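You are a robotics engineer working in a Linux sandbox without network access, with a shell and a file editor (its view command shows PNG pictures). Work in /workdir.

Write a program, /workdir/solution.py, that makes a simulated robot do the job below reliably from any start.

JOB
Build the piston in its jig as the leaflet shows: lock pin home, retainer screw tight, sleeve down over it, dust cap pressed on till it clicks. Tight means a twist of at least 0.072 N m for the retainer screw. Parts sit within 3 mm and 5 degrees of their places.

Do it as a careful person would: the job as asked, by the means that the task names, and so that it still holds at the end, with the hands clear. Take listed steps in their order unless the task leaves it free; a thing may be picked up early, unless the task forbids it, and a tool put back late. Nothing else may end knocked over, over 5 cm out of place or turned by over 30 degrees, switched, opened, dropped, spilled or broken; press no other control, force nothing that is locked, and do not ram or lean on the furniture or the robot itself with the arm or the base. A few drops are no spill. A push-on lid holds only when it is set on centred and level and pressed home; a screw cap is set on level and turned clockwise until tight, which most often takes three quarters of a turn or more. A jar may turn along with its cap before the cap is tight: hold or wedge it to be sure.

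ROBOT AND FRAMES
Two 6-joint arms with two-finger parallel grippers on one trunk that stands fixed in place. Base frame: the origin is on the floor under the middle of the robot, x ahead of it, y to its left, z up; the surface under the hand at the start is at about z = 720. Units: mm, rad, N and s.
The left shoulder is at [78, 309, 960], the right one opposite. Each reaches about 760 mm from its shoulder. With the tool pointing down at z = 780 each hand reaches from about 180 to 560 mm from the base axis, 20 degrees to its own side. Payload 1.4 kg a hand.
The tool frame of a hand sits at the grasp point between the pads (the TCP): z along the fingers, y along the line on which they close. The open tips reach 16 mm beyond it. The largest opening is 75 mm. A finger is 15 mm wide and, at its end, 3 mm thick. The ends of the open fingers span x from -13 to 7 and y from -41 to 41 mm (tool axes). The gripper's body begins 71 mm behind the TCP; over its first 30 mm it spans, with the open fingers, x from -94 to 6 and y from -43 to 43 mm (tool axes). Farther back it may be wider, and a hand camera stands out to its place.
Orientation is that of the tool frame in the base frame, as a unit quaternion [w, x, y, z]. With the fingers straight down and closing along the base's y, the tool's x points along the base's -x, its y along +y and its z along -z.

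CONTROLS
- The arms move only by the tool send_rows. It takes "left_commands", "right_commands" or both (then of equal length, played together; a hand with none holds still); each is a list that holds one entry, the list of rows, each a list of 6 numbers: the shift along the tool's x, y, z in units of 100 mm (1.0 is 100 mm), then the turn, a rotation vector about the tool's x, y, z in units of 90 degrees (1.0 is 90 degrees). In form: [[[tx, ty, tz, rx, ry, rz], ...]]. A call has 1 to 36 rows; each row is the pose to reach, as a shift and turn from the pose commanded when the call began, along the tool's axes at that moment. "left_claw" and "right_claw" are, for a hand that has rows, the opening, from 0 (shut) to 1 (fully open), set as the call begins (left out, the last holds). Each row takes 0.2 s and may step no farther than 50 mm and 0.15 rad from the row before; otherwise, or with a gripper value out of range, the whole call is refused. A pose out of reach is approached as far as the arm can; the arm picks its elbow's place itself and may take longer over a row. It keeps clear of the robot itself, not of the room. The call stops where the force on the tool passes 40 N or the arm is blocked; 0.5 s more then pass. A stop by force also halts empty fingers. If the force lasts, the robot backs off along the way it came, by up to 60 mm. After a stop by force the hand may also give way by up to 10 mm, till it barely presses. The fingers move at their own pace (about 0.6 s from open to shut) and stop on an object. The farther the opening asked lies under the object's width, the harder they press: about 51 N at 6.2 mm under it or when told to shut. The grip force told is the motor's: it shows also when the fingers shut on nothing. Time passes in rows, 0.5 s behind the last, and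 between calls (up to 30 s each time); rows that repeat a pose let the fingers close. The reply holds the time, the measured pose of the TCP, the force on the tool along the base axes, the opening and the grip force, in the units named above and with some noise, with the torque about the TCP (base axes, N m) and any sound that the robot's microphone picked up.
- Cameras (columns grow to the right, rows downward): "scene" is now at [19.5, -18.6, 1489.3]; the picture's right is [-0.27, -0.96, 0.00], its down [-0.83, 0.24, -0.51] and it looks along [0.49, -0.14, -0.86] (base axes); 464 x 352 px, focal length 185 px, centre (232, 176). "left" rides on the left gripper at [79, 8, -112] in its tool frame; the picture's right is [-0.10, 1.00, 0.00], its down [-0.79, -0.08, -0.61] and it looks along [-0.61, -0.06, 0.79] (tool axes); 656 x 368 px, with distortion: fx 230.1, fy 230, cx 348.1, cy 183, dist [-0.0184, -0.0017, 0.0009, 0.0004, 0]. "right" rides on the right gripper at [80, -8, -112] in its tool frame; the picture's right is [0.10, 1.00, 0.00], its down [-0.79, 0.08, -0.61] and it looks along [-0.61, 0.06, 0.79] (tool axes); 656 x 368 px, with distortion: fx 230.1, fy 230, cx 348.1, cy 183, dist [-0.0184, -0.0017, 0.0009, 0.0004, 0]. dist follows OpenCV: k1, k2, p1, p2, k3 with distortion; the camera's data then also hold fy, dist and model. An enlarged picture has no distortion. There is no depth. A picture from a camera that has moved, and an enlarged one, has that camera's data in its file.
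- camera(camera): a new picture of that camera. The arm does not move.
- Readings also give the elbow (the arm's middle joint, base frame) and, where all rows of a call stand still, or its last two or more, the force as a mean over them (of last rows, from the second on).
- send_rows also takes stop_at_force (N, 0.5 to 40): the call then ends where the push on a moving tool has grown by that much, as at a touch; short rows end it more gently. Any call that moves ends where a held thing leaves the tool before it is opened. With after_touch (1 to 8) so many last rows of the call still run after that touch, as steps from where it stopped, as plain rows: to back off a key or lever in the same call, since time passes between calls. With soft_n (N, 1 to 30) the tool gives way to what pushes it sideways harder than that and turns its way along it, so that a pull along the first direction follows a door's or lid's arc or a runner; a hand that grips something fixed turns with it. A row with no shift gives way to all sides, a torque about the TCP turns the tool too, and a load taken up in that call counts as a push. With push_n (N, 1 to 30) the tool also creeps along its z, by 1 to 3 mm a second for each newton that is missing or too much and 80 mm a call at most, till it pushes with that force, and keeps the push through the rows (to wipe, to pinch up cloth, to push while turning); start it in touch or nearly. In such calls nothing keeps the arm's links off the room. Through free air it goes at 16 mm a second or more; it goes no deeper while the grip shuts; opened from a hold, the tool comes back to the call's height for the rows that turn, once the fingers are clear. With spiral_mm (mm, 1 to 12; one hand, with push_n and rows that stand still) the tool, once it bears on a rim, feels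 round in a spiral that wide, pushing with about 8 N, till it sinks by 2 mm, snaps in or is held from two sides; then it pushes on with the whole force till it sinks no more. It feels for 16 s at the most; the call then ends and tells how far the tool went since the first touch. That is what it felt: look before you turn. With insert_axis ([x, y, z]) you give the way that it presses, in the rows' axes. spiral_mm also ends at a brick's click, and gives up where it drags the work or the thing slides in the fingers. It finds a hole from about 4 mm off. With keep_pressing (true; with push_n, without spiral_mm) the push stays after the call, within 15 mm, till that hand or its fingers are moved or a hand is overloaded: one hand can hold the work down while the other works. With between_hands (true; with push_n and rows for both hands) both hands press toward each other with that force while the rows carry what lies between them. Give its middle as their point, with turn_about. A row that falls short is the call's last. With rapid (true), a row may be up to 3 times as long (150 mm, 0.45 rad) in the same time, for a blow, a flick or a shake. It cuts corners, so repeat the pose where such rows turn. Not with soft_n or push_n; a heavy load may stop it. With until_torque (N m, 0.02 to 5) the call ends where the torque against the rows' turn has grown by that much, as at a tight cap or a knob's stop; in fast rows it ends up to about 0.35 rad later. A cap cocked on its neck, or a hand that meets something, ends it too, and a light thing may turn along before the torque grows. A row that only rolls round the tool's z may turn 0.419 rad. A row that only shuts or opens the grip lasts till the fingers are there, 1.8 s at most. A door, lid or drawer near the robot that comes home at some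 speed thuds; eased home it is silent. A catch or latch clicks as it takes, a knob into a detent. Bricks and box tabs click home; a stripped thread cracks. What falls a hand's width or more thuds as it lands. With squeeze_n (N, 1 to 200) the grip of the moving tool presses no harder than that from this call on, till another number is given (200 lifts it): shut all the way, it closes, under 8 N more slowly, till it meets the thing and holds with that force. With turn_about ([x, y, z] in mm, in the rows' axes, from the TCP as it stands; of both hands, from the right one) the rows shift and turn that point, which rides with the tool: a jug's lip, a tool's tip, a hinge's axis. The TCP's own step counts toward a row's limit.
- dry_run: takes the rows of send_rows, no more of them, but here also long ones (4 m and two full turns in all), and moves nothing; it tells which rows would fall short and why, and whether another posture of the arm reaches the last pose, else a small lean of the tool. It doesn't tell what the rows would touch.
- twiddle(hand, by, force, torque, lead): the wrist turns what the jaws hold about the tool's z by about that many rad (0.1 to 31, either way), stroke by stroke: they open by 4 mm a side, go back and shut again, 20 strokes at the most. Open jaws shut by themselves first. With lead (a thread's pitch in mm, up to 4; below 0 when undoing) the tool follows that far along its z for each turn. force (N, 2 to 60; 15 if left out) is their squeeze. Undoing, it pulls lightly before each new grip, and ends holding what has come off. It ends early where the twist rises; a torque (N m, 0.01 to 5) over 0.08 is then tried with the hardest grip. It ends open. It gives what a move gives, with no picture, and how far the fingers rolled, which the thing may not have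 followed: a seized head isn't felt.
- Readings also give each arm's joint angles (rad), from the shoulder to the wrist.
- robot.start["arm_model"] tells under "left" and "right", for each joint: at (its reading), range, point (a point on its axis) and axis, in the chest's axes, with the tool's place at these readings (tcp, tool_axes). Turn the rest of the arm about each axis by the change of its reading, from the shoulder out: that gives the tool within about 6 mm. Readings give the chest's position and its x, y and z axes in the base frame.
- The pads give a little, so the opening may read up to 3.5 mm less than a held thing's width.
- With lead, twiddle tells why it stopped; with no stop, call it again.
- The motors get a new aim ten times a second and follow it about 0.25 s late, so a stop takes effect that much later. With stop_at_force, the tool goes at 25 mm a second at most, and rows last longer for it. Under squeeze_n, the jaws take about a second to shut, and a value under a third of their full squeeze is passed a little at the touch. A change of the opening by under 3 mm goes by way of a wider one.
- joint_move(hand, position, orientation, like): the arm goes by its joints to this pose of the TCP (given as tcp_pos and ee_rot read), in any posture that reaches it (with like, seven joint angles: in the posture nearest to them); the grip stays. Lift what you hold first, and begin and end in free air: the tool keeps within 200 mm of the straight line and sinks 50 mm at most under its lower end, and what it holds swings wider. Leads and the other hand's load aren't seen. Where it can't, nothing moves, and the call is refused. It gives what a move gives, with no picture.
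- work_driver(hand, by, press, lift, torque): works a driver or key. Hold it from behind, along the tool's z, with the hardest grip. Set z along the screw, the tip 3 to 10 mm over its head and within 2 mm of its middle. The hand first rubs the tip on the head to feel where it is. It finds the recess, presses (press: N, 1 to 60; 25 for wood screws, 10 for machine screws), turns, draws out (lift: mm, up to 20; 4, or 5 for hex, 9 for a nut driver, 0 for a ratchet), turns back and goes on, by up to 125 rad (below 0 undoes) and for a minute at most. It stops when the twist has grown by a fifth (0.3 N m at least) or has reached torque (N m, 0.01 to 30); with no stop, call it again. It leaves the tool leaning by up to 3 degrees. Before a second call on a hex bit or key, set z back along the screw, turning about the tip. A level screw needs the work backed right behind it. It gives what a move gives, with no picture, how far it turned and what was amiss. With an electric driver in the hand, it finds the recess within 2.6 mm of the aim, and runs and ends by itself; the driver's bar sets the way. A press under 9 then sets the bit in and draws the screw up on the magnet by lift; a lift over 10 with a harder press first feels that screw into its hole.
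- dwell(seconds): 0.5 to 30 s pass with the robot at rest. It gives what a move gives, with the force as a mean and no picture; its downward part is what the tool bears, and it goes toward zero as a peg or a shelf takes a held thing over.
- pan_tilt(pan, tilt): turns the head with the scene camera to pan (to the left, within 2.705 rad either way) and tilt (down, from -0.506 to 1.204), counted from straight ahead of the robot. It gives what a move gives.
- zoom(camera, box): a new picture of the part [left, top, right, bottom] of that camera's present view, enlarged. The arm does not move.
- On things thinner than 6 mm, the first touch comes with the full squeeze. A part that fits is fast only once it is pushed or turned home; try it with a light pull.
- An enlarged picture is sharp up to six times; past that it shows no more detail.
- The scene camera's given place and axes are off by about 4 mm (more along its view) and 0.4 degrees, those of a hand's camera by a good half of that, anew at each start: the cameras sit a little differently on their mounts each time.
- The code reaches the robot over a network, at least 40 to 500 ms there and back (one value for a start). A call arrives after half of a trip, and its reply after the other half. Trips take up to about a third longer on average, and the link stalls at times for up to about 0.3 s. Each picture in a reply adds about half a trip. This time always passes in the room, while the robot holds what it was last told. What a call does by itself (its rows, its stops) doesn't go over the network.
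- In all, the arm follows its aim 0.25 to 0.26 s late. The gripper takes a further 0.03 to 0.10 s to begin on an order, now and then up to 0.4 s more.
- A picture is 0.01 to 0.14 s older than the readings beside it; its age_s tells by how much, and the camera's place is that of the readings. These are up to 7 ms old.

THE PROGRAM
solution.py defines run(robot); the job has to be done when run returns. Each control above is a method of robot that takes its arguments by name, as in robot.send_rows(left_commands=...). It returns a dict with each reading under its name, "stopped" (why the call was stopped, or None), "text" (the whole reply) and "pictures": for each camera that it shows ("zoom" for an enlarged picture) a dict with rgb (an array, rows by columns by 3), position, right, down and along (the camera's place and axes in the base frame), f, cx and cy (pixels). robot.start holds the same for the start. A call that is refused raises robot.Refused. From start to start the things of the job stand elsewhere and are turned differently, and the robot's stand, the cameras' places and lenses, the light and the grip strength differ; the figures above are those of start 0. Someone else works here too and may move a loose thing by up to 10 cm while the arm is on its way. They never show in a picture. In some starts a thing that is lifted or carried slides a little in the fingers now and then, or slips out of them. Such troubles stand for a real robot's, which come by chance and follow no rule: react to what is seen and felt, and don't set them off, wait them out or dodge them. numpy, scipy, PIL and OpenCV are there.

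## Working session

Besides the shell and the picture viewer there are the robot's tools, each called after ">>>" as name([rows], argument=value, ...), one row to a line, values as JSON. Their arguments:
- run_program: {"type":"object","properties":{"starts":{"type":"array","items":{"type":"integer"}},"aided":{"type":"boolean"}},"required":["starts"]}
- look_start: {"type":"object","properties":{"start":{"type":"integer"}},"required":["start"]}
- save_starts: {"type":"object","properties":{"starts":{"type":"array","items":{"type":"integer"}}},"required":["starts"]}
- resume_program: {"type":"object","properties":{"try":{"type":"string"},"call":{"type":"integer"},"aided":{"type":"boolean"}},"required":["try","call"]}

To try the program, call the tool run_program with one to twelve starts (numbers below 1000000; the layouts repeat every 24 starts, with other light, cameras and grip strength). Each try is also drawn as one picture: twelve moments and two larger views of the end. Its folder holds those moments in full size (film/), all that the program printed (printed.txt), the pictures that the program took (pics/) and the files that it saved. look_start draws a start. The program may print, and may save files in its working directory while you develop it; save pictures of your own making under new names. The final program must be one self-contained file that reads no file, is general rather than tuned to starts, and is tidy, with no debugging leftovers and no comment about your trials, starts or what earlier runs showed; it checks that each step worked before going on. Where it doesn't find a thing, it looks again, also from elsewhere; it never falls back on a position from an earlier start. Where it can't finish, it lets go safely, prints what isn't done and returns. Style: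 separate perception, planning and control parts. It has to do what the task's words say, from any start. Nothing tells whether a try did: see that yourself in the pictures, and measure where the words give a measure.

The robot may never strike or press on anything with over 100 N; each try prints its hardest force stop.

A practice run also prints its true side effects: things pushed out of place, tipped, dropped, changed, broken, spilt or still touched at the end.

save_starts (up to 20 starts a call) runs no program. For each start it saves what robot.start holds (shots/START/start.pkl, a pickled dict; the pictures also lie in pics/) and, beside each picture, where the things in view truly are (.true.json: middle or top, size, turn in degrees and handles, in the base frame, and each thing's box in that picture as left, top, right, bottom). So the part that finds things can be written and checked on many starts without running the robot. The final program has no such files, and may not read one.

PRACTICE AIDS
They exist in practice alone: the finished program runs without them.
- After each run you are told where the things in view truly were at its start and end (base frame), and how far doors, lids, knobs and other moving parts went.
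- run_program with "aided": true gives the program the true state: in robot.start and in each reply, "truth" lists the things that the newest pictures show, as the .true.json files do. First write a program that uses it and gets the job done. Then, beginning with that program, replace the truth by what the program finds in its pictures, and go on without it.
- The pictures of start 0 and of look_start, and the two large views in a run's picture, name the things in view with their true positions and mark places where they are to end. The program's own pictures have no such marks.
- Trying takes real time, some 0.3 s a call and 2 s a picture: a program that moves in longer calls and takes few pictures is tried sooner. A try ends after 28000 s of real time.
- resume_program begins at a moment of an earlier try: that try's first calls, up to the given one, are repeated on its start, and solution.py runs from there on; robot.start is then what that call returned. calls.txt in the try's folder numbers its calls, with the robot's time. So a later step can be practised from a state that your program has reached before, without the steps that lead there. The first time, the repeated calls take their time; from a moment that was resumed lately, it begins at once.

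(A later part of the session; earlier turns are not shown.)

```bash
cd /workdir; cat src/00_head.py src/10_geometry.py src/20_shapes.py src/21_things.py src/23_parts.py
```

```text
"""Builds the sleeved piston in its jig, in the order of the leaflet.

The file has five parts: geometry, models, perception, planning and control; the job itself comes last.
Lengths are in mm and angles in rad. The world frame is the base frame, set true on the jig.
"""
import contextlib
import functools
import itertools

import cv2
import numpy as np
from scipy.sparse.csgraph import dijkstra
from scipy.spatial import ConvexHull
from scipy.spatial.transform import Rotation


class Trouble(Exception):
    """A step did not work and may be tried again."""


class Stopped(Trouble):
    """The robot has cut a move short."""
# ======================================================================================================
# Geometry
# ======================================================================================================

X, Y, Z = np.eye(3)
CROSS = np.array([np.cross(np.eye(3), axis).ravel() for axis in (X, Y, Z)])
DEG = np.pi / 180
norm = np.linalg.norm


def unit(v):
    v = np.asarray(v, float)
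    return v / np.maximum(norm(v, axis=-1, keepdims=True), 1e-12)


def wrap(angle):
    return (angle + np.pi) % (2 * np.pi) - np.pi


def bearing(v):
    return np.arctan2(v[..., 1], v[..., 0])


def rotation(vector):
    vector = np.asarray(vector, float)
    angle = norm(vector, axis=-1)[..., None, None]
    K = (unit(vector) @ CROSS).reshape(vector.shape[:-1] + (3, 3))
    return np.eye(3) + np.sin(angle) * K + (1 - np.cos(angle)) * K @ K


def rotation_vector(R):
    return Rotation.from_matrix(R.reshape(-1, 3, 3)).as_rotvec().reshape(R.shape[:-1])


def frame(R=np.eye(3), p=(0, 0, 0)):
    """A pose, or a stack of poses, as 4 x 4 matrices."""
    R, p = np.asarray(R, float), np.asarray(p, float)
    T = np.zeros(np.broadcast_shapes(R.shape[:-2], p.shape[:-1]) + (4, 4))
    T[..., :3, :3], T[..., :3, 3], T[..., 3, 3] = R, p, 1
    return T


def shift(p):
    return frame(p=p)


def spin(axis, angle):
    return frame(rotation(np.multiply.outer(angle, axis)))


def swung(T, point, angle):
    """The pose turned about the upright through a point."""
    return shift(point) @ spin(Z, angle) @ shift(-point) @ T


def inv(T):
    R = np.swapaxes(T[..., :3, :3], -1, -2)
    return frame(R, -(R @ T[..., :3, 3:])[..., 0])


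def place(T, points):
    """The points, given in the frame T, in the frame that T is given in."""
    points = np.asarray(points, float)
    origin = T[..., :3, 3] if points.ndim == 1 else T[..., None, :3, 3]
    return points @ np.swapaxes(T[..., :3, :3], -1, -2) + origin


def twist(x):
    x = np.asarray(x, float)
    return frame(rotation(x[..., 3:]), x[..., :3])


def untwist(T):
    return np.concatenate([T[..., :3, 3], rotation_vector(T[..., :3, :3])], -1)


def adjoint(T):
    """Carries a small twist from the frame T into the frame that T is given in."""
    R = T[:3, :3]
    return np.block([[R, np.cross(T[:3, 3], R.T).T], [np.zeros((3, 3)), R]])


def turn_between(a, b):
    axis = np.cross(a, b)
    return rotation(unit(axis) * np.arctan2(norm(axis), np.dot(a, b)))


def angle_between(a, b):
    return np.arccos(np.clip(np.sum(unit(a) * unit(b), -1), -1, 1))


def between(A, B, count):
    """Poses on the straight way from A to B, both included."""
    t = np.linspace(0, 1, count + 1)[:, None]
    turn = rotation_vector(B[:3, :3] @ A[:3, :3].T)
    return frame(rotation(t * turn) @ A[:3, :3], A[:3, 3] + t * (B[:3, 3] - A[:3, 3]))


DOWN = spin(Y, np.pi)


def leaning(heading, tilt):
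    """A tool with level jaws: straight down, then leaned by tilt toward heading, away from its camera."""
    return spin(Z, heading) @ spin(Y, -np.asarray(tilt)) @ DOWN


def grid(*axes):
    """All combinations of the values, one array for each axis."""
    return [a.ravel() for a in np.meshgrid(*axes, indexing="ij")]
# ======================================================================================================
# Models
# ======================================================================================================

HERE = np.eye(4)
ALONG_X = spin(Y, np.pi / 2)


def ring(radius, z, count, arc=(0, 2 * np.pi)):
    a = arc[0] + (arc[1] - arc[0]) * (np.arange(count) + 0.5) / count
    return np.c_[radius * np.cos(a), radius * np.sin(a), np.full(count, z)]


def spaced(a, b, gap):
    count = max(2, round(norm(np.subtract(b, a)) / gap))
    return np.linspace(a, b, 2 * count + 1)[1::2]


class Hull:
    """A convex body that blocks the view."""

    def __init__(self, corners, shrink=0.35):
        self.corners = np.asarray(corners, float)
        planes = np.unique(ConvexHull(self.corners).equations.round(5), axis=0)
        self.normals, self.offsets = planes[:, :3], planes[:, 3] + shrink

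    def hides(self, eye, points):
        a, b = self.normals @ eye + self.offsets, points @ self.normals.T + self.offsets
        t = a / np.where(abs(a - b) < 1e-9, 1e-9, a - b)
        enters, leaves = np.where((a > 0) & (b <= 0), t, 0).max(1), np.where((a <= 0) & (b > 0), t, 1).min(1)
        return (enters < leaves) & ~((a > 0) & (b > 0)).any(1)


class Prism:
    """A box whose upright edges are rounded, up to a cylinder; it is what the hands keep clear of."""

    def __init__(self, pose, half, corner=0.0):
        self.pose, self.half, self.corner = pose, np.asarray(half, float), corner

    def moved(self, T):
        return Prism(T @ self.pose, self.half, self.corner)

    def distance(self, points):
        out = abs((points - self.pose[:3, 3]) @ self.pose[:3, :3]) - self.half + [self.corner, self.corner, 0]
        side = norm(np.maximum(out[..., :2], 0), axis=-1) + np.minimum(out[..., :2].max(-1), 0) - self.corner
        return np.hypot(np.maximum(side, 0), np.maximum(out[..., 2], 0)) + np.minimum(np.maximum(side, out[..., 2]), 0)


class Shape:
    """The edges, coloured surfaces and solid bodies of a thing, in its own frame."""

    def __init__(self, gap=2.0):
        self.gap = gap
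        self.edge_rows = np.zeros((0, 7))
        self.spots, self.spot_colours = np.zeros((0, 3)), []
        self.skin = np.zeros((0, 3))
        self.walls, self.hulls, self.prisms = [], [], []

    def edge(self, points, ways, weight):
        if weight:
            self.edge_rows = np.vstack([self.edge_rows, np.c_[points, ways, np.full(len(points), weight)]])

    def line(self, a, b, weight=1.0):
        points = spaced(a, b, self.gap)
        self.edge(points, np.tile(unit(np.subtract(b, a)), (len(points), 1)), weight)

    def circle(self, radius, z, weight=1.0, T=HERE, arc=(0, 2 * np.pi)):
        points = ring(radius, z, max(10, round(radius * (arc[1] - arc[0]) / self.gap)), arc)
        self.edge(place(T, points), unit(np.cross(Z, points)) @ T[:3, :3].T, weight)

    def paint(self, colour, points):
        if colour:
            self.spots = np.vstack([self.spots, points])
            self.spot_colours += [colour] * len(points)

    def drum(self, radius, bottom, top, colour=None, rims=(1, 1), T=HERE, bore=0.0, opaque=True):
        self.circle(radius, bottom, rims[0], T)
        self.circle(radius, top, rims[1], T)
        self.walls.append((radius, spaced(bottom, top, self.gap), T))
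        rims = np.vstack([ring(radius, bottom, 24), ring(radius, top, 24)])
        if opaque:
            self.hulls.append(Hull(place(T, rims)))
        self.prisms.append(Prism(T @ shift((bottom + top) / 2 * Z), [radius, radius, (top - bottom) / 2], radius))
        count = max(6, round(radius / self.gap))
        side = np.vstack([ring(radius, z, count) for z in spaced(bottom, top, 5 * self.gap)])
        ends = [ring(r, z, count) for r in spaced(bore, radius, 5 * self.gap) for z in (bottom, top)]
        self.paint(colour, place(T, np.vstack([side] + ends * opaque)))
        self.skin = np.vstack([self.skin, place(T, np.vstack([rims[::2], side[::2]]))])

    def block(self, low, high, colour=None, corner=0.0, weights=(1, 1, 1)):
        """weights: of the lower, the upright and the upper edges."""
        low, high = np.array(low, float), np.array(high, float)
        corners = np.array(list(itertools.product(*zip(low, high))))
        for a, b in itertools.combinations(corners, 2):
            if np.count_nonzero(a - b) == 1:
                trim = unit(b - a) * max(corner, 1) * (a[2] == b[2])
                self.line(a + trim, b - trim, weights[1 if a[2] != b[2] else 0 if a[2] == low[2] else 2])
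        self.hulls.append(Hull(corners))
        self.prisms.append(Prism(shift((low + high) / 2), (high - low) / 2, corner))
        steps = np.array(list(itertools.product([0, 0.2, 0.5, 0.8, 1], repeat=3)))
        self.paint(colour, low + steps[(steps % 1 == 0).sum(1) == 1] * (high - low))
        self.skin = np.vstack([self.skin, low + steps[(steps % 1 == 0).sum(1) > 1] * (high - low)])

    def edges(self, eye):
        """Rows of point, direction and weight, with the outlines of the round bodies as seen from eye."""
        rows = [self.edge_rows]
        for radius, heights, T in self.walls:
            local = (eye - T[:3, 3]) @ T[:3, :3]
            away = max(np.hypot(local[0], local[1]), 1e-6)
            for a in bearing(local) + np.array([-1, 1]) * np.arccos(min(1, radius / away)):
                points = place(T, [radius * np.cos(a), radius * np.sin(a), 0]) + heights[:, None] * T[:3, 2]
                rows.append(np.c_[points, np.tile(np.r_[T[:3, 2], away > 1.05 * radius], (len(points), 1))])
        return np.vstack(rows)

    def hides(self, eye, points):
        hidden = np.zeros(len(points), bool)
        for hull in self.hulls:
            hidden |= hull.hides(eye, points)
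        return hidden
TABLE = 720.0
PEDESTALS = {"seal": -25.0, "retainer": 55.0}


def jig_shape():
    """From the foot of the post; the pin's hole faces -x and the slot runs along y."""
    s = Shape(3.0)
    s.block([-62.5, -65.5, 0], [50.6, 65.5, 10.1], "orange", 6, (0.3, 0, 1))
    s.block([-30.84, -34.96, 10.1], [30.84, 34.96, 57.7], "blue")
    for x in (-59.8, -48):
        s.line([x, -33, 10.1], [x, 33, 10.1])
    for y in (-33, 33):
        s.line([-59.8, y, 10.1], [-48, y, 10.1])
    for radius in (9.17, 5.36):
        s.circle(radius, -30.84, 1.5, shift(33.5 * Z) @ ALONG_X)
    s.drum(23.75, 57.7, 80, rims=(0, 0))
    for middle, z in itertools.product((0, np.pi), (57.7, 80)):
        s.circle(23.75, z, arc=(middle - 1.15, middle + 1.15))
    for x in (-7.74, 7.74):
        s.line([x, -19, 80], [x, 19, 80])
    return s


def rod_shape(disc=23.55, thick=7.0, boss=8.4, top=11.9, drop=46.4, eye=19.6, half=6.1, race=13.2, hub=8.2,
              bore=6.0, wide=9.9, narrow=5.7, bend=8.0, web=4.1, tap=2.9):
    """From the underside of the disc, z toward the boss, x along the eye's bore."""
    s = Shape()
    s.drum(disc, 0, thick, "metal", bore=8)
    s.drum(boss, thick, top, rims=(0.5, 1))
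    s.circle(tap, top)
    E = shift(-drop * Z) @ ALONG_X
    s.drum(eye, -half, half, "metal", T=E, bore=6)
    for x in (-half, half):
        for radius, weight in ((race, 1), (hub, 1), (bore, 0.5)):
            s.circle(radius, x, weight, E)
    side = [(wide, 0), (wide, -bend), (narrow, 18.5 - drop)]
    for x, y in itertools.product((-web, web), (-1, 1)):
        for (y0, z0), (y1, z1) in zip(side, side[1:]):
            s.line([x, y * y0, z0], [x, y * y1, z1])
    s.hulls.append(Hull([[x, y * w, z] for x in (-web, web) for y in (-1, 1) for w, z in side]))
    s.prisms.append(Prism(shift(-14 * Z), [web, wide, 14]))
    return s


def pin_shape(shaft=5.15, length=57.0, point=4.15, knob=11.25, back=23.3, chamfer=1.5, face=10.0):
    """From the knob's shoulder, z toward the point."""
    s = Shape(1.6)
    s.drum(shaft, 0, length - 1.2, "metal", rims=(0.5, 0))
    s.circle(point, length)
    s.drum(knob, chamfer - back, -chamfer, "red", rims=(0.6, 0.6))
    s.circle(face, -back)
    s.circle(face, 0)
    return s


def seal_shape(outer=24.3, inner=22.75, height=6.9, hole=9.2, floor=2.35, foot=24.3):
    s = Shape()
    s.drum(outer, 0, height, "brown", rims=(0, 1), opaque=False)
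    s.circle(foot, 0)
    s.circle(inner, height, 0.5)
    s.circle(hole, floor)
    s.hulls.append(Hull(np.vstack([ring(outer, 0, 24), ring(outer, floor, 24)])))
    s.paint("brown", np.vstack([ring(r, floor, 16) for r in (13, 19)]))
    return s


def retainer_shape(radius=22.1, low=0.65, high=7.25, top=7.8, groove=12.95, hole=3.75, recess=11.4):
    s = Shape()
    s.drum(radius, low, high, "grey", bore=5)
    s.circle(groove, top, 0.7)
    s.circle(hole, top, 2)
    s.circle(recess, -0.3, 1.5)
    return s


def screw_shape(shank=2.42, length=11.4, head=4.4, rim=3.0, crown=3.64, top=3.95, recess=2.8):
    """From the underside of the head, z toward the recess."""
    s = Shape(0.7)
    s.drum(shank, -length, 0, "metal", rims=(1, 0))
    s.drum(head, 0, rim, "metal")
    s.circle(crown, top, 0.5)
    s.circle(recess, top, 0.5)
    return s


def sleeve_shape(body=27.8, flange=29.6, height=52.2, under=48.7, mouth=27.1):
    s = Shape(2.5)
    s.drum(body, 0, under, "dark", rims=(1, 0), bore=25)
    s.drum(flange, under, height, rims=(0.5, 1))
    s.circle(mouth, height)
    return s


def cap_shape(brim=29.9, under=4.8, upper=6.4, knob=10.9, shoulder=17.2, crown=9.35, top=19.0, plug=24.5):
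    s = Shape()
    s.drum(plug, 0, under, rims=(0.5, 0))
    s.drum(brim, under, upper, "red", bore=10)
    s.drum(knob, upper, shoulder, "red", rims=(0.5, 0.7))
    s.circle(crown, top, 0.5)
    return s


def board_shape(long=95.0, wide=45.0, thick=12.0):
    s = Shape(5.0)
    s.block([-long, -wide, 0], [long, wide, thick], "white", 6, (0.3, 0, 1))
    s.prisms += [Prism(shift([x, 0, 16]), [17, 17, 5], 17) for x in PEDESTALS.values()]
    return s


def stand_shape(deep=35.0, wide=52.5, height=70.0):
    """The block that holds the driver."""
    s = Shape(4.0)
    s.block([-deep, -wide, 0], [deep, wide, height], "dark", weights=(1, 0.6, 1))
    return s


def fork_shape(half=36.0, thick=5.5, post=17.2, height=75.0):
    s = Shape(4.0)
    s.block([-half, -half, 0], [half, half, thick], "dark", 2, (1, 0, 0.6))
    s.drum(post, thick, height, "dark", rims=(0.3, 0.6))
    return s


def rest_shape(long=41.0, wide=22.0, thick=3.0):
    s = Shape(4.0)
    s.block([-long, -wide, 0], [long, wide, thick], "dark", 2, (1, 0, 0.6))
    s.prisms.append(Prism(shift(8 * Z), [long - 5, 14, 8]))
    return s


def driver_shape(deep=21.0, wide=21.0, low=99.5, top=208.0, fillet=7.3, panel=12.6, panel_low=114.3, panel_top=177.6,
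                 nose=14.1, chin=82.1, neck=74.0, collar=6.8, bit=3.2, taper=6.0):
    """From the point of the bit, z up the body; the way bar runs along x."""
    s = Shape(2.5)
    inner = np.array(list(itertools.product((fillet - deep, deep - fillet), (fillet - wide, wide - fillet),
                                            (low + fillet, top - fillet))))
    ball = unit(list(itertools.product((0, 0.45, 1), repeat=3))[1:]) * fillet
    s.hulls.append(Hull(np.vstack([c + ball * np.sign(c - inner.mean(0)) for c in inner]), 0.1))
    for a, b in itertools.combinations(inner, 2):
        if np.count_nonzero(a - b) == 1:
            s.walls.append((fillet, spaced(0, norm(b - a), s.gap), frame(turn_between(Z, unit(b - a)), a)))
    s.prisms += [Prism(shift((low + top) / 2 * Z), [deep, wide, (top - low) / 2], fillet),
                 Prism(shift(90 * Z), [27, 4, 5])]
    s.paint("yellow", [[x * deep, y, z] for x in (-1, 1) for y in (-12, 0, 12) for z in spaced(low, top, 15)])
    s.paint("yellow", [[x, y * wide, z] for x in (-15, 15) for y in (-1, 1) for z in spaced(low, top, 15)])
    s.skin = np.array([[x * deep, y * wide, z] for x in (-1, 1) for y in (-1, 1) for z in np.linspace(low, top, 6)])
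    for y in (-wide, wide):
        corners = [[-panel, y, panel_low], [panel, y, panel_low], [panel, y, panel_top], [-panel, y, panel_top]]
        for a, b in zip(corners, np.roll(corners, 1, 0)):
            s.line(a, b, 1.5)
    s.drum(nose, chin, low, rims=(0.3, 0))
    s.hulls.append(Hull(np.vstack([ring(nose, chin, 16), ring(collar, neck, 16)])))
    s.circle(collar, neck, 0.5)
    s.drum(bit, taper, neck, rims=(0, 0))
    s.skin = np.vstack([s.skin, [0, 0, 0]])
    return s


@functools.lru_cache(None)
def hand_shape(opening):
    """The fingers and the gripper's body in the tool's frame; the fingers' straight side faces the hand's camera."""
    s = Shape(1.5)
    front, back, tip, knee = 6.6, -5.8, 16.0, -10.7
    for side in (-1, 1):
        def at(x, out, z):
            return [x, side * (opening / 2 + out), z]

        s.line(at(front, 0.3, tip), at(front, 2.3, tip), 3)
        s.line(at(front - 1.5, 0, tip), at(back + 1, 0, tip), 2)
        s.line(at(back - 2, 0, tip - 2), at(-45, 1, -33))
        s.line(at(front, 2.8, tip - 1), at(front, 7.5, knee))
        s.line(at(front, 7.5, knee), at(front, 19.9, -40))
        end = ((front, tip, 2.6), (back, tip, 2.6), (-28, knee, 3), (front, knee, 7.5))
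        root = ((front, knee, 7.5), (-28, knee, 3), (-80, -62, 12), (front, -40, 19.9), (front, -71, 27))
        s.hulls.append(Hull([at(x, out, z) for x, z, wide in end for out in (0, wide)]))
        s.hulls.append(Hull([at(x, out, z) for x, z, wide in root for out in (1, wide)]))
    s.hulls.append(Hull(list(itertools.product((-94, 6), (-43, 43), (-71, -101)))))
    s.skin = s.edge_rows[:, :3]
    return s
PLATES = 11.5


class Kind:
    """What is known beforehand of a thing: its shape, its telling colour and the ways it can lie.

    It is laid out in one of its rests, and a fall may leave it in one of its upsets. A flat thing that has come to lie
    upside down tips upright when it is let go in the pose toppling.
    """

    def __init__(self, shape, colour, rests=(HERE,), upsets=(), turns=1, least=0.3, flat=False):
        self.shape, self.colour, self.rests, self.upsets, self.turns, self.least = shape, colour, rests, upsets, turns, least
        self.middle = (shape.skin.min(0) + shape.skin.max(0)) / 2
        self.radius = norm(shape.skin - self.middle, axis=1).max()
        on_table = [rest for rest in [*rests, *upsets] if self.lowest(rest) < 2]
        self.stable = on_table[:2 + len(upsets)]
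        self.fallen = [*rests, *upsets, *(shift(PLATES * Z) @ rest for rest in on_table)]
        self.toppling = [shift(51.5 * Z) @ spin(Y, 74 * DEG) @ shift(-self.middle)] * flat

    def lowest(self, T):
        return place(T, self.shape.skin)[..., 2].min(-1)

    def lying(self, rest, spot, headings):
        """Poses of the thing in that rest, with its middle over the spot."""
        middle = place(rest, self.middle) * [1, 1, 0]
        return shift([spot[0], spot[1], TABLE]) @ spin(Z, np.asarray(headings, float)) @ shift(-middle) @ rest

    def headings(self, rest):
        """The headings that have to be tried to find it in that rest; turns is its symmetry, 0 for a round thing."""
        if abs(rest[2, 2]) < 0.99:
            return np.arange(24) * np.pi / 12
        return np.arange(-180, 180, 8 * self.turns) * DEG / self.turns if self.turns else np.zeros(1)


def on_side(height, rise, roll=0.0):
    return shift(height * Z) @ spin(Y, (90 - rise) * DEG) @ spin(Z, roll * DEG)


def upside_down(height):
    return shift(height * Z) @ DOWN


KINDS = {
    "jig": Kind(jig_shape(), "orange", least=0.4),
    "stand": Kind(stand_shape(), "dark", turns=2),
    "driver": Kind(driver_shape(), "yellow", [shift(18 * Z)], turns=2, least=0.2),
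    "board": Kind(board_shape(), "white", turns=2),
    "fork": Kind(fork_shape(), "dark", turns=4),
    "rest": Kind(rest_shape(), "dark", turns=2),
    "cap": Kind(cap_shape(), "red", upsets=[upside_down(19)], turns=0, flat=True),
    "sleeve": Kind(sleeve_shape(), "dark", upsets=[on_side(27.8, 2.1), upside_down(52.2)], turns=0, least=0.22),
    "seal": Kind(seal_shape(), "brown", [shift(22 * Z), HERE], [upside_down(6.9)], turns=0, flat=True),
    "retainer": Kind(retainer_shape(), "grey", [shift(21 * Z), HERE], [upside_down(7.8)], turns=0, flat=True),
    "pin": Kind(pin_shape(), "red", [on_side(11.2, -6)], turns=0, least=0.2),
    "rod": Kind(rod_shape(), "metal", [on_side(23.5, 4.5, 90), on_side(22.8, 15), on_side(23.2, 9, 45),
                                       on_side(23.2, 9, -45)], turns=2, least=0.2),
    "screw": Kind(screw_shape(), "metal", [shift(11.7 * Z)], [on_side(4.35, 10)], turns=0, least=0.15),
}


CORNERS = np.array([[-5.8, 0, 16], [6.6, 0, 16]])


def by_corner(low, tilts=range(-20, 51, 5), depth=6.2):
    """Grasps from above on an upright round thing, with the fingers' lowest corner at the height low."""
    tilts = np.array(tilts) * DEG
    aside = np.maximum(0.5, depth * (1 - abs(tilts) / (45 * DEG))) * np.where(tilts < 0, 1, -1)
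    corner = CORNERS[(tilts >= 0).astype(int)]
    return shift(np.outer(aside, X) + low * Z) @ leaning(0, tilts) @ shift(-corner)


def when_upset(name, height, low, headings=(0,)):
    """Grasps from above on a round thing that lies upset, over a height of its own axis and turned from that axis."""
    upset = KINDS[name].upsets[0]
    grasps = np.vstack([spin(Z, heading * DEG) @ by_corner(low, range(-35, 51, 5)) for heading in headings])
    return inv(upset) @ shift(place(upset, height * Z) * [1, 1, 0]) @ grasps


def by_pad(height, pad, tilts):
    """Grasps that put a point of the pads on the thing's axis at that height."""
    return shift(height * Z) @ leaning(0, np.array(tilts) * DEG) @ shift(-np.array(pad, float))


def by_ends(height, away):
    """Grasps with the jaws along the thing's axis and the fingertips so far away from it."""
    return shift(height * Z) @ spin(X, np.array([-90, 90]) * DEG) @ shift([-0.4, 0, -16 - away])


def by_tips(height, facing):
    """Poses of shut fingers whose foremost corner bears on the middle of a thing's end."""
    tilt, roll = grid(np.arange(0, 61, 10) * DEG, np.arange(0, 360, 30) * DEG)
    turned = spin(Y, tilt) @ spin(Z, roll)
    corners = np.array(list(itertools.product((-5.3, 6.1), (-2, 2), [16])))
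    weights = np.exp(2 * place(turned, corners)[..., 2])
    return shift(height * Z) @ facing @ turned @ shift(-weights @ corners / weights.sum(1, keepdims=True))


class Hold:
    """One way to hold a part: the tool's poses in the part's frame, turned about its axis; alike ones share a key.

    Across a slim place the jaws may come askew, since they turn the part straight as they shut. Where the fingers
    stand out beyond the part, they have to let go of it early.
    """

    def __init__(self, width, grasps, turns=range(0, 360, 10), round_part=True, seats=True, leeway=3.0, early=0.0):
        self.width, self.seats, self.leeway, self.early = width, seats, leeway, early
        self.slim = width < 15 and not seats
        index, turns = grid(np.arange(len(grasps)), np.array(turns))
        self.grasps = spin(Z, turns * DEG) @ grasps[index]
        self.alike = index * 360 + (0 if round_part else turns % 180)

    def least_alike(self, cost):
        """For each grasp, the least cost among the grasps that differ from it only by the part's symmetry."""
        least = np.empty_like(cost)
        for key in np.unique(self.alike):
            least[..., self.alike == key] = cost[..., self.alike == key].min(-1, keepdims=True)
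        return least


class Part:
    """How a thing is held, and how it goes into its seat on the thing named on.

    tip is the point that goes in first, entry how far before the seat that happens, short how far before the seat
    the fingers let go, tolerance how exactly the tip has to be aimed (mm, degrees), and force how hard it may be pushed.
    ledge is the height over the seat of what lies under the fingertips, back the place of the end that is pushed,
    and home how near to its seat the part has to come.
    """

    def __init__(self, name, holds, on, seat, tip, entry, short=0.0, tolerance=(0.55, 1.4), force=4.0, squeeze=200,
                 ledge=-99.0, back=None, home=1.2):
        self.name, self.holds, self.on, self.seat = name, holds, on, seat
        self.tip, self.entry, self.short, self.tolerance = tip * Z, entry, short, np.multiply(tolerance, [1, DEG])
        self.force, self.squeeze, self.ledge, self.home = force, squeeze, ledge, home
        self.slack = 1.5 + entry / 30
        self.inward = Z if tip > 0 else -Z
        self.shown = (back or 0.0) * Z
        self.push = back and Hold(0.0, by_tips(back, HERE if tip > 0 else DOWN), range(0, 360, 20))

    def before(self, seat, distance):
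        return seat @ shift(-distance * self.inward)

    def let_go_at(self, grip):
        """How far before the seat the fingers have to let go, with the part held like that."""
        return max(self.short, self.ledge + 0.5 - place(inv(grip), CORNERS)[:, 2].min())


ALL_ROUND = range(-180, 180, 10)
SIDEWAYS = [*range(-140, -44, 10), *range(49, 141, 7)]
ROD_HOLDS = [Hold(47.1, by_pad(3.5, (1, 0, 9), [*range(-130, -39, 10), *range(0, 137, 8)]), round_part=False),
             Hold(12.2, by_pad(-46.4, (0, 0, 4), ALL_ROUND), (90, 270), False, False),
             Hold(39.2, by_pad(-46.4, (0.5, 0, 11), ALL_ROUND), (0, 180), False, False),
             Hold(7.1, by_ends(3.55, 12), round_part=False, seats=False)]
PIN_HOLDS = [Hold(22.5, by_pad(-13.5, (0.5, 0, 10.5), SIDEWAYS)), Hold(23.3, by_ends(-11.65, 5.8), seats=False),
             Hold(10.3, by_pad(16, (0.5, 0, 11.5), SIDEWAYS), seats=False)]
SEAL_HOLDS = [Hold(48.6, by_corner(1.0), leeway=1.7), Hold(48.6, when_upset("seal", 0, 1.5), seats=False, leeway=1.7)]
RETAINER_HOLDS = [Hold(44.2, by_corner(3.7), leeway=1.3), Hold(44.2, when_upset("retainer", 0, 1.5), seats=False, leeway=1.7)]
SCREW_HOLDS = [Hold(8.8, by_corner(-4.0), leeway=1.6, early=1.0),
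               Hold(8.8, when_upset("screw", 1.8, 1.0, (0, 180)), leeway=1.4, early=4.0),
               Hold(4.9, when_upset("screw", -6.8, 0.7, (0, 180)), seats=False, leeway=1.4),
               Hold(15.3, when_upset("screw", -3.7, 0.7, (90, 270)), seats=False, leeway=1.4)]
SLEEVE_HOLDS = [Hold(59.2, by_corner(38.0)), Hold(56.6, when_upset("sleeve", 27, 18.0, (0, 180)), seats=False)]
CAP_HOLDS = [Hold(21.8, by_corner(9.0), leeway=2.0), Hold(59.8, when_upset("cap", 0, 7.0), seats=False)]
TURNING = by_corner(0.0, range(5, 56, 5), 5.0)
PARTS = {part.name: part for part in (
    Part("rod", ROD_HOLDS, "jig", shift(80 * Z), -66.0, 66.0, short=8.0, tolerance=(0.8, 0.9), force=8, ledge=2.0),
    Part("pin", PIN_HOLDS, "jig", shift([-30.84, 0, 33.5]) @ ALONG_X, 57.0, 57.0, short=22.0, tolerance=(0.65, 1.4),
         force=6, back=-23.3),
    Part("seal", SEAL_HOLDS, "rod", shift(7.0 * Z), 0.0, 4.9, squeeze=25),
    Part("retainer", RETAINER_HOLDS, "seal", shift(2.35 * Z), 0.0, 4.55, squeeze=25, ledge=4.55),
    Part("screw", SCREW_HOLDS, "retainer", shift(7.8 * Z), -11.4, 11.4, short=6.0, tolerance=(0.7, 2.0), squeeze=25,
         ledge=0.0),
    Part("sleeve", SLEEVE_HOLDS, "seal", shift(-29.3 * Z), 0.0, 36.4, tolerance=(0.55, 1.0), force=20),
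    Part("cap", CAP_HOLDS, "sleeve", shift(47.4 * Z), 0.0, 4.8, short=1.0,
         tolerance=(0.65, 1.5), back=19.0, home=2.5),
)}


class Bench:
    """Where the things are believed to be."""

    def __init__(self):
        self.poses = {}
        self.mounted = ["jig"]
        self.shapes = {name: kind.shape for name, kind in KINDS.items()}

    def add(self, name, shape, T):
        self.shapes[name], self.poses[name] = shape, T

    def middle(self, name):
        return place(self.poses[name], KINDS[name].middle)

    def seat(self, part):
        return (self.poses[part.on] if part.on in self.mounted else self.seat(PARTS[part.on])) @ part.seat

    def misfit(self, part):
        """How far a part lies before its seat, how far beside the seat's axis, and how much it leans."""
        if part.name not in self.poses:
            return np.full(3, np.inf)
        T = inv(self.seat(part)) @ self.poses[part.name]
        return np.array([-T[:3, 3] @ part.inward, norm(T[:2, 3]), angle_between(T[:3, 2], Z)])

    def has_entered(self, part):
        return (self.misfit(part) < [part.entry - 1, 4.5, 8 * DEG]).all()

    def is_home(self, part):
        return (abs(self.misfit(part)) < [part.home, 4.0, 4 * DEG]).all()

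    def mount(self, part):
        """Notes that a part sits level in its seat."""
        seat = self.seat(part)
        T = inv(seat) @ self.poses[part.name]
        self.poses[part.name] = seat @ shift(T[:3, 3] * [1, 1, 0]) @ spin(Z, bearing(T[:3, 0]))
        self.mounted.append(part.name)

    def shift_stack(self, way):
        for name in ("rod", "seal", "retainer", "screw"):
            self.poses[name] = shift(way) @ self.poses[name]

    def things(self, but=()):
        return [(self.shapes[name], T) for name, T in self.poses.items() if name not in but]

    def prisms(self, but=()):
        return [prism.moved(T) for shape, T in self.things(but) for prism in shape.prisms]

    def gap(self, name, T):
        """How far a thing at T is from touching the table or another thing; negative where it would be inside one."""
        points = place(T, np.vstack([self.shapes[name].skin, self.shapes[name].spots]))
        return min([points[:, 2].min() - TABLE] + [prism.distance(points).min() for prism in self.prisms([name])])

    def turn_board(self):
        """The board looks alike from both ends; what stands on its pedestals tells them apart."""
        for name, x in PEDESTALS.items():
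            if name in self.poses and "board" in self.poses:
                if norm(place(inv(self.poses["board"]), self.poses[name][:3, 3]) - [-x, 0, 22]) < 8:
                    self.poses["board"] = self.poses["board"] @ spin(Z, np.pi)
```

```bash
cd /workdir; cat src/22_kinematics.py src/24_arm_model.py src/30_vision.py
```

```text
class Kinematics:
    """One arm as its motors know it. Angles count from the posture with the upper arm up and the tool down."""

    JOINTS = [0, 1, 3, 4, 5, 6]
    REST = np.array([0, 0, 1, 1, 1, 0]) * np.pi / 2
    AXES = np.array([Z, Y, Y, Y, X, Z])

    def __init__(self, model, chest):
        at, span, points, axes = (np.array(model[k])[self.JOINTS] for k in ("at", "range", "point", "axis"))
        T = chest
        for i in range(6):
            axis, point = unit(axes[i]), points[i].copy()
            axes[i], points[i] = T[:3, :3] @ axis, place(T, point)
            T = T @ shift(point) @ spin(axis, self.REST[i] - at[i]) @ shift(-point)
        self.sign = np.sign(np.sum(axes * self.AXES, 1))
        self.low, self.high = np.sort(self.sign[:, None] * (span - self.REST[:, None]), 1).T
        wrist = np.array([points[5, 0], 0, points[4, 2]])
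        self.base = points[0] * [1, 1, 0]
        self.links = np.diff([self.base, *points[1:4], wrist], axis=0) * [1, 0, 1]
        self.reach = (place(T, model["tcp"]) - wrist) * [-1, 0, -1]

    def from_readings(self, joints):
        return self.sign * (np.array(joints)[self.JOINTS] - self.REST)

    def to_readings(self, q):
        return np.insert(self.sign * q + self.REST, 2, 0).tolist()

    def chain(self, q):
        """The tool's pose, and each joint's axis and a point on it; q may be a stack of postures."""
        q = np.asarray(q, float)
        R, p = np.eye(3), self.base + np.zeros(q.shape[:-1] + (3,))
        axes, points = [], []
        for i in range(6):
            R = R @ rotation(q[..., i, None] * self.AXES[i])
            axes.append(R @ self.AXES[i])
            points.append(p)
            if i < 4:
                p = p + R @ self.links[i]
        R = R @ DOWN[:3, :3]
        return frame(R, p + R @ self.reach), np.stack(axes, -2), np.stack(points, -2)

    def pose(self, q):
        return self.chain(q)[0]

    def jacobian(self, q, point=(0, 0, 0)):
        """Shift of a point of the tool and turn of the tool (rows) for a turn of each joint (columns)."""
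        T, axes, points = self.chain(q)
        return np.vstack([np.cross(axes, place(T, point) - points).T, axes.T])

    def solve(self, T):
        """The posture for a pose or for a stack of poses; NaN where the arm is too short."""
        R = T[..., :3, :3]
        wrist = T[..., :3, 3] - R @ self.reach - self.base
        swing = bearing(wrist)
        R = rotation(-swing[..., None] * Z) @ R @ DOWN[:3, :3]
        pitch = np.arctan2(R[..., 0, 2], R[..., 2, 2])
        yaw, roll = -np.arcsin(np.clip(R[..., 1, 2], -1, 1)), np.arctan2(R[..., 1, 0], R[..., 1, 1])
        shoulder, upper, fore, neck = self.links[:, 2] + 1j * self.links[:, 0]
        span = wrist[..., 2] + 1j * norm(wrist[..., :2], axis=-1) - shoulder - neck * np.exp(1j * pitch)
        cosine = (abs(span) ** 2 - abs(upper) ** 2 - abs(fore) ** 2) / (2 * abs(upper * fore))
        elbow = np.arccos(np.where(abs(cosine) < 1, cosine, np.nan)) - np.angle(fore / upper)
        with np.errstate(invalid="ignore"):
            lift = np.angle(span / (upper + fore * np.exp(1j * elbow)))
        return np.stack([swing, lift, elbow, wrap(pitch - lift - elbow), yaw, roll], -1)

    def slack(self, q):
        """How far a posture keeps from the joints' ends, from a stretched elbow and from a locked wrist."""
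        low = np.maximum(self.low, [-2.2, -9, -1.2, -9, -1.35, -9])
        high = np.minimum(self.high, [2.2, 9, 9, 9, 1.35, 9])
        return np.nan_to_num(np.minimum(q - low, high - q).min(-1), nan=-1)

    def nearest(self, q, T, weights=(12, 12, 12, 1200, 1200, 1200), trust=1500):
        """Joint angles refined by a reading of the tool's pose, which is finer than their own."""
        A, weights = self.pose(q), np.array(weights)
        miss = np.r_[T[:3, 3] - A[:3, 3], rotation_vector(T[:3, :3] @ A[:3, :3].T)] * weights
        J = self.jacobian(q) * weights[:, None]
        return q + np.linalg.solve(J.T @ J + np.eye(6) * trust ** 2, J.T @ miss)
NO_BALLS = np.zeros((0, 4))


def hand_balls(opening):
    """Balls (x, y, z, radius) that cover a hand, in the tool's frame; the fingertips are covered closely."""
    balls = [[x, y, -88, 26] for x in (-76, -44, -12) for y in (-26, 26)]
    balls += [[-44, 0, z, 36] for z in (-115, -145)] + [[86, 0, -120, 26], [48, 0, -124, 16], [18, 0, -128, 16]]
    for side in (-1, 1):
        finger = [[x, 1.3, 14.7, 1.3] for x in (5.3, -0.5, -5.5)] + [[x, 1.9, 9, 1.9] for x in (4.7, -3, -10.5)]
        finger += [[x, 2.6, 2, 2.6] for x in (4, -6, -15)] + [[x, 3.5, -7, 3.5] for x in (3, -9, -21)]
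        finger += [[x, 5.5, -18, 5.5] for x in (1, -14, -28)] + [[x, 8, -33, 8] for x in (-1, -19, -37)]
        finger += [[x, 14, -55, 14] for x in (-6, -29, -52)] + [[-73, 14, -60, 13]] + [[-87, y, -59, 9.5] for y in (7, 21)]
        balls += [[x, side * (opening / 2 + y), z, r] for x, y, z, r in finger]
    return np.array(balls, float)


class ArmModel:
    """Where an arm truly is for given readings. Its errors are learned from the hand's pictures of the jig."""

    SLACK = np.array([0.15, 0.08, 0, 0, 0.09, 0.09]) * DEG
    SAG = np.array([0, 0, 0, 1, 1, 1]) * 5.8e-3 * DEG
    SPREAD = np.r_[np.array([1, 1, 1.2, 2.5, 2.5, 2.5]) * DEG, [15] * 3, [DEG] * 3, [2] * 3, [0.5 * DEG] * 3]
    SCATTER = np.array([0.06, 0.06, 0.06, 0.1, 0.1, 0.1]) * DEG
    WEIGHT_AT = np.array([-35.0, 0, -110])

    def __init__(self, kinematics, mount):
        self.kinematics, self.mount = kinematics, mount
        self.errors = np.zeros(18)
        self.trim = np.zeros(6)
        self.sights = []

    def chain(self, q, errors=None):
        """The true pose of the tool, and each joint's axis and a point on it."""
        errors = self.errors + np.r_[self.trim, np.zeros(12)] if errors is None else errors
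        T, axes, points = self.kinematics.chain(q)
        lever = np.sum(axes * np.cross(Z, place(T, self.WEIGHT_AT)[..., None, :] - points), -1)
        T, axes, points = self.kinematics.chain(q + errors[:6] + self.SAG * lever)
        base = shift(400 * X + 800 * Z) @ twist(errors[6:12]) @ shift(-400 * X - 800 * Z)
        return base @ T @ twist(errors[12:]), axes, place(base, points)

    def tool(self, q):
        return self.chain(q)[0]

    def solve(self, T, rounds=3):
        """The posture that truly brings the tool to a pose, or to each of a stack of poses; NaN if out of reach."""
        q = self.kinematics.solve(T)
        guess = np.where(np.isnan(q), [0, 1, -1, -0.5, 0, 0], q)
        for _ in range(rounds):
            q = self.kinematics.solve(T @ inv(self.tool(guess)) @ self.kinematics.pose(guess))
            guess = np.where(np.isnan(q), guess, q)
        return q

    def balls(self, q, opening, extra=NO_BALLS):
        """Centres and radii of the balls that cover the arm, its hand and what that holds."""
        T, axes, points = self.chain(q)
        shoulder, elbow, wrist, neck = (points[..., i, :] for i in (1, 2, 3, 4))
        bend = elbow + 60 * unit(np.cross(wrist - elbow, axes[..., 2, :]))
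        arm = [(shoulder + t * (elbow - shoulder), 58) for t in (0.3, 0.65, 1)]
        arm += [(bend + t * (wrist - bend), r) for t, r in ((0.15, 60), (0.4, 45), (0.6, 42), (0.8, 42), (1, 45))]
        arm += [(neck, 45), (neck + 55 * axes[..., 4, :], 48)]
        hand = np.vstack([hand_balls(opening), extra])
        centres = np.concatenate([np.stack([c for c, _ in arm], -2), place(T, hand[:, :3])], -2)
        return centres, np.r_[[r for _, r in arm], hand[:, 3]]

    def motion(self, q, point):
        """Shift of a point of the room that rides with the tool, and the tool's turn, for a turn of each joint."""
        return self.kinematics.jacobian(q, place(inv(self.tool(q)), point))

    def doubt(self, q, point, scale=1.0):
        """Covariance of that shift and turn, as the joints' play leaves it."""
        J = self.motion(q, point) * self.SCATTER
        return (J @ J.T + np.diag([0.15] * 3 + [0.0003] * 3) ** 2) * scale ** 2

    def learn(self, q, camera, jig, information):
        """Takes in a camera pose that was measured on the jig, with the information on the jig's apparent pose."""
        covariance = np.linalg.inv(information + 1e-4 * np.eye(6)) + self.doubt(q, jig[:3, 3])
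        self.sights.append((q, inv(camera) @ jig, np.linalg.cholesky(np.linalg.inv(covariance)).T))
        postures, seen, roots = (np.array(column) for column in zip(*self.sights))

        def misses(errors):
            off = untwist(inv(jig) @ self.chain(postures, errors)[0] @ self.mount @ seen)
            return (roots @ off[..., None])[..., 0]

        weights = np.ones((len(postures), 1))
        for _ in range(5):
            miss = misses(self.errors)
            J = np.array([((misses(self.errors + 1e-3 * step) - miss) * weights).ravel() for step in np.diag(self.SPREAD)]).T * 1e3
            pull = J.T @ (miss * weights).ravel() + self.errors / self.SPREAD
            self.errors = self.errors - self.SPREAD * np.linalg.solve(J.T @ J + np.eye(18), pull)
            weights = (1 + (misses(self.errors) ** 2).mean(1, keepdims=True) / 6) ** -0.5
        self.trim = np.zeros(6)
        return np.sqrt((misses(self.errors) ** 2).mean(1))

    def set_true(self, q, T):
        """Trims the joints' errors so that this posture gives that pose of the tool."""
        for _ in range(2):
            A = self.tool(q)
            miss = np.r_[T[:3, 3] - A[:3, 3], rotation_vector(T[:3, :3] @ A[:3, :3].T)]
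            weights = np.repeat([10, 500], 3)
            J = self.kinematics.jacobian(q) * weights[:, None]
            self.trim = self.trim + np.linalg.solve(J.T @ J + 1e4 * np.eye(6), J.T @ (miss * weights))
# ======================================================================================================
# Perception
# ======================================================================================================

# colour: typical RGB, spread of the hue, spread of the brightness (both on a log scale)
COLOURS = {
    "mat": ((51, 83, 63), 0.09, 0.8),
    "orange": ((135, 72, 40), 0.2, 0.6),
    "blue": ((52, 60, 78), 0.12, 0.7),
    "red": ((145, 25, 30), 0.3, 0.7),
    "brown": ((72, 48, 30), 0.15, 0.6),
    "yellow": ((165, 125, 12), 0.3, 0.7),
    "white": ((165, 163, 160), 0.1, 0.3),
    "grey": ((120, 121, 121), 0.1, 0.45),
    "dark": ((44, 46, 46), 0.1, 0.5),
}
WAYS = 12
CHANNEL = {name: WAYS + i for i, name in enumerate([*COLOURS, "metal"])}


def log_colour(rgb):
    level = np.log(np.asarray(rgb, np.float32) + 25)
    brightness = level.mean(-1, keepdims=True)
    return brightness, level - brightness


def likeness(rgb, colour):
    """How much each pixel looks like that colour, from 0 to 1."""
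    if colour == "metal":
        return 1 - likeness(rgb, "mat") - np.minimum(likeness(rgb, "red"), 1 - likeness(rgb, "mat"))
    typical, hue_spread, spread = COLOURS[colour]
    (brightness, hue), (level, shade) = log_colour(rgb), log_colour(typical)
    return np.exp(-0.5 * (((hue - shade) ** 2).sum(-1) / hue_spread ** 2 + ((brightness - level)[..., 0] / spread) ** 2))


class View:
    """An undistorted picture and the pose of its camera (x right, y down, z ahead)."""

    def __init__(self, rgb, focal, centre, pose):
        self.rgb, self.focal, self.centre, self.pose = rgb, focal, np.array(centre) - 0.5, pose
        self.size = np.array(rgb.shape[1::-1])
        brightness, hue = log_colour(cv2.GaussianBlur(rgb.astype(np.float32), (0, 0), 0.9))
        self.image = np.ascontiguousarray(brightness + 2 * hue)
        self.screens = []
        self.maps = {}

    @property
    def eye(self):
        return self.pose[:3, 3]

    def pixels(self, local):
        return self.centre + self.focal * local[..., :2] / np.maximum(local[..., 2:], 1)

    def project(self, points):
        return self.pixels((points - self.eye) @ self.pose[:3, :3])

    def inside(self, uv, border=2):
        return ((uv > border) & (uv < self.size - 1 - border)).all(-1)

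    def depth(self, points):
        return (points - self.eye) @ self.pose[:3, 2]

    def ray(self, uv):
        flat = (np.asarray(uv, float) - self.centre) / self.focal
        return unit(flat @ self.pose[:3, :2].T + self.pose[:3, 2])

    def at_height(self, uv, z):
        ray = self.ray(uv)
        return self.eye + ray * (z - self.eye[2]) / np.minimum(ray[..., 2:], -0.02)

    def around(self, point, radius):
        """The part of the picture that shows a ball; None if it is out of sight."""
        uv, half = self.project(point), radius * self.focal / max(self.depth(point), radius)
        low, high = np.maximum(uv - half, 0).astype(int), np.minimum(uv + half, self.size).astype(int)
        if self.depth(point) < 30 or (high - low).min() < 16:
            return None
        part = View(self.rgb[low[1]:high[1], low[0]:high[0]], self.focal, self.centre + 0.5 - low, self.pose)
        part.screens = [(shape, T) for shape, T in self.screens if part.silhouette([(shape, T)], 4).any()]
        return part

    def screened(self, points, but=None):
        hidden = np.zeros(len(points), bool)
        for shape, T in self.screens:
            if shape is not but:
                back = inv(T)
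                hidden |= shape.hides(place(back, self.eye), place(back, points))
        return hidden

    def silhouette(self, things, scale=1):
        mask = np.zeros(np.round(self.size[::-1] / scale).astype(int), np.uint8)
        for shape, T in things:
            for hull in shape.hulls:
                corners = place(T, hull.corners)
                if self.depth(corners).min() > 5:
                    outline = np.clip(self.project(corners) / scale, -9999, 9999).round().astype(np.int32)
                    cv2.fillConvexPoly(mask, cv2.convexHull(outline), 1)
        return mask

    def outline(self, shape, T):
        """The edge points of a shape that face the camera: point, pixel, normal, weight, and whether in sight."""
        M = inv(self.pose) @ T
        eye = inv(M)[:3, 3]
        rows = shape.edges(eye)
        local = place(M, rows[:, :3])
        uv = self.pixels(local)
        run = self.pixels(local + 0.1 * rows[:, 3:6] @ M[:3, :3].T) - uv
        keep = (rows[:, 6] > 0) & (local[:, 2] > 20) & (norm(run, axis=1) * local[:, 2] / self.focal > 0.02)
        keep &= ~shape.hides(eye, rows[:, :3])
        points, uv = rows[keep, :3], uv[keep]
        in_sight = self.inside(uv) & ~self.screened(place(T, points), shape)
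        return points, uv, unit(run[keep, ::-1]) * [-1, 1], rows[keep, 6], in_sight

    def spots(self, shape, T):
        """The pixels and colours of the coloured surfaces that are in sight."""
        points = place(T, shape.spots)
        uv = self.project(points)
        keep = ~shape.hides(place(inv(T), self.eye), shape.spots) & self.inside(uv) & ~self.screened(points, shape)
        return uv[keep], np.array(shape.spot_colours, str)[keep]

    def seek(self, uv, normals, reach):
        """For each pixel: how far along its normal the likeliest edge lies, and how strong it is."""
        steps = np.arange(-np.ceil(reach) - 2, np.ceil(reach) + 2.1, 0.5)
        profile = 0
        for aside in (-1.5, 0, 1.5):
            at = (uv + aside * normals[:, ::-1] * [1, -1])[:, None] + steps[:, None] * normals[:, None]
            profile += cv2.remap(self.image, at.astype(np.float32), None, cv2.INTER_LINEAR, None, cv2.BORDER_REPLICATE)
        slope = norm(profile[:, 2:] - profile[:, :-2], axis=2) / 3
        before, middle, after, steps = slope[:, :-2], slope[:, 1:-1], slope[:, 2:], steps[2:-2]
        merit = np.sqrt(np.minimum(middle, 0.25)) * np.exp(-(steps / reach) ** 2) * (middle >= after) * (middle > before)
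        best = np.arange(len(uv)), merit.argmax(1)
        a, b, c = before[best], middle[best], after[best]
        between_steps = np.clip(0.5 * (a - c) / np.minimum(a - 2 * b + c, -1e-9), -0.5, 0.5)
        return steps[best[1]] + 0.5 * between_steps, b * (merit[best] > 0)

    def evidence(self, scale):
        """Coarse maps, one for edges of each direction and one for each colour."""
        if scale not in self.maps:
            size = tuple(np.round(self.size / scale).astype(int))
            image, rgb = (cv2.resize(a, size, interpolation=cv2.INTER_AREA) for a in (self.image, self.rgb))
            gx, gy = cv2.Sobel(image, -1, 1, 0) / 8, cv2.Sobel(image, -1, 0, 1) / 8
            xx, yy, xy = (gx * gx).sum(2), (gy * gy).sum(2), (gx * gy).sum(2)
            maps = []
            for a in np.arange(WAYS) * np.pi / WAYS:
                across = np.maximum(np.cos(a) ** 2 * xx + np.sin(a) ** 2 * yy + np.sin(2 * a) * xy, 0)
                clean = np.maximum(np.sqrt(across) - np.sqrt(np.maximum(xx + yy - across, 0)), 0)
                maps.append(cv2.dilate(np.float32(clean / (clean + 0.04)), np.ones((2, 2), np.uint8)))
            self.maps[scale] = np.array(maps + [likeness(rgb, colour) for colour in CHANNEL], np.float32)
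        return self.maps[scale]


def slide(view, shape, poses, reach, level=False, spare=()):
    """Slides each pose across the picture by up to reach mm to where it matches best; the best come first.

    With level, a pose keeps its height. The silhouettes of the things in spare count for little.
    """
    middle = shape.skin.mean(0)
    density = view.focal / max(np.median(view.depth(place(poses, middle))), 30)
    scale = int(np.clip(round(density * shape.gap * 0.8), 1, 8))
    span = int(np.ceil(min(reach * density / scale, 60)))
    maps = view.evidence(scale)
    if spare:
        maps = maps * (1 - 0.8 * cv2.dilate(view.silhouette(spare, scale), np.ones((3, 3)))).astype(np.float32)
    pad = 2 * span + 1
    maps = np.pad(maps, ((0, 0), (pad, pad), (pad, pad)), constant_values=0.15)
    windows = np.lib.stride_tricks.sliding_window_view(maps, (pad, pad), (1, 2))
    found = []
    for T in poses:
        _, uv, normals, weights, in_sight = view.outline(shape, T)
        spots, colours = view.spots(shape, T)
        if in_sight.sum() < 10:
            continue
        unseen = weights[~in_sight].sum() / weights.sum()
        some = np.flatnonzero(in_sight)[::1 + in_sight.sum() // 160]
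        channels = np.r_[np.round(bearing(normals[some]) * WAYS / np.pi) % WAYS, [CHANNEL[c] for c in colours]]
        shares = np.r_[weights[some] / weights[some].sum(), np.full(len(spots), 0.35 / max(len(spots), 1))]
        cells = np.round((np.vstack([uv[some], spots]) + 0.5) / scale).astype(int) + span + 1
        scores = np.tensordot(shares.astype(np.float32), windows[channels.astype(int), cells[:, 1], cells[:, 0]], 1)
        centre = place(T, middle)
        pixel = view.project(centre) + (np.array(np.unravel_index(scores.argmax(), scores.shape)[::-1]) - span) * scale
        goal = view.at_height(pixel, centre[2]) if level else view.eye + view.ray(pixel) * norm(centre - view.eye)
        found.append((scores.max() * (1 - 0.4 * unseen), shift(goal - centre) @ T))
    return [T for _, T in sorted(found, key=lambda item: -item[0])]


def belief(T, shifts, turns, middle=(0, 0, 0), axes=HERE):
    """What is known of a pose, as the information on its twist, from its spreads along and about the given axes."""
    to_axes = adjoint(frame(axes[:3, :3].T @ T[:3, :3]) @ shift(-np.asarray(middle)))
    return to_axes.T @ np.diag(np.r_[shifts * np.ones(3), turns * np.ones(3)] ** -2.0) @ to_axes


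NEAR, WIDE = (8, 6, 4, 3, 2.5, 2), (14, 11, 8, 6, 4, 3, 2.5, 2)


class Fit:
    """A shape drawn onto the edges of one or more views: its pose, how well it matches, and how sure that is."""

    def __init__(self, views, shape, T, prior, reaches=NEAR, anchor=None):
        self.anchor = T if anchor is None else anchor
        self.information = np.zeros((6, 6))
        for reach in reaches:
            matches = [m for m in (self.match(view, shape, T, reach) for view in views) if m]
            for _ in range(2):
                terms = [self.normal_equations(T, reach, *m) for m in matches]
                self.information = sum((t[0] for t in terms), np.zeros((6, 6)))
                pull = sum(t[1] for t in terms) - prior @ untwist(inv(self.anchor) @ T)
                T = T @ twist(np.linalg.solve(self.information + prior, pull))
        self.pose = T
        verdicts = np.array([self.judge(view, shape, T) for view in views])
        (self.edges, self.colour, self.seen), self.worst = verdicts.mean(0), verdicts[:, 0].min()
        self.score = self.edges * (0.4 + 0.6 * self.colour) * (0.6 + 0.4 * self.seen)

    @staticmethod
    def match(view, shape, T, reach):
        points, uv, normals, weights, ok = view.outline(shape, T)
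        if ok.sum() >= 5:
            offsets, strength = view.seek(uv[ok], normals[ok], reach)
            weights = weights[ok] * strength / (strength + 0.04)
            return view, points[ok], uv[ok] + offsets[:, None] * normals[ok], normals[ok], weights

    @staticmethod
    def normal_equations(T, reach, view, points, pixels, normals, weights):
        M = inv(view.pose) @ T
        local = place(M, points)
        miss = ((pixels - view.pixels(local)) * normals).sum(1)
        lever = np.c_[normals, -(normals * local[:, :2]).sum(1) / local[:, 2]] * view.focal / local[:, 2:] @ M[:3, :3]
        J = np.c_[lever, np.cross(points, lever)]
        weights = 0.25 * weights / (1 + (miss / (0.35 * reach)) ** 2) ** 2
        return J.T @ (J * weights[:, None]), J.T @ (weights * miss)

    @staticmethod
    def judge(view, shape, T):
        """The share of edges that are there, of colours that are right, and of the outline that is in sight."""
        _, uv, normals, weights, ok = view.outline(shape, T)
        if ok.sum() < 10:
            return 0, 0, 0
        offsets, strength = view.seek(uv[ok], normals[ok], 2.5)
        slack = np.clip(0.2 * view.focal / view.depth(T[:3, 3]), 0.7, 1.5)
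        edges = np.average(strength / (strength + 0.02) * np.exp(-0.5 * (offsets / slack) ** 2), weights=weights[ok])
        spots, colours = view.spots(shape, T)
        rgb = view.rgb[tuple(spots.round().astype(int).T[::-1])]
        right = [np.minimum(1, 2 * likeness(rgb[colours == c], c)).sum() for c in set(colours)]
        return edges, (sum(right) + 0.5) / (len(spots) + 1), weights[ok].sum() / weights.sum()
```

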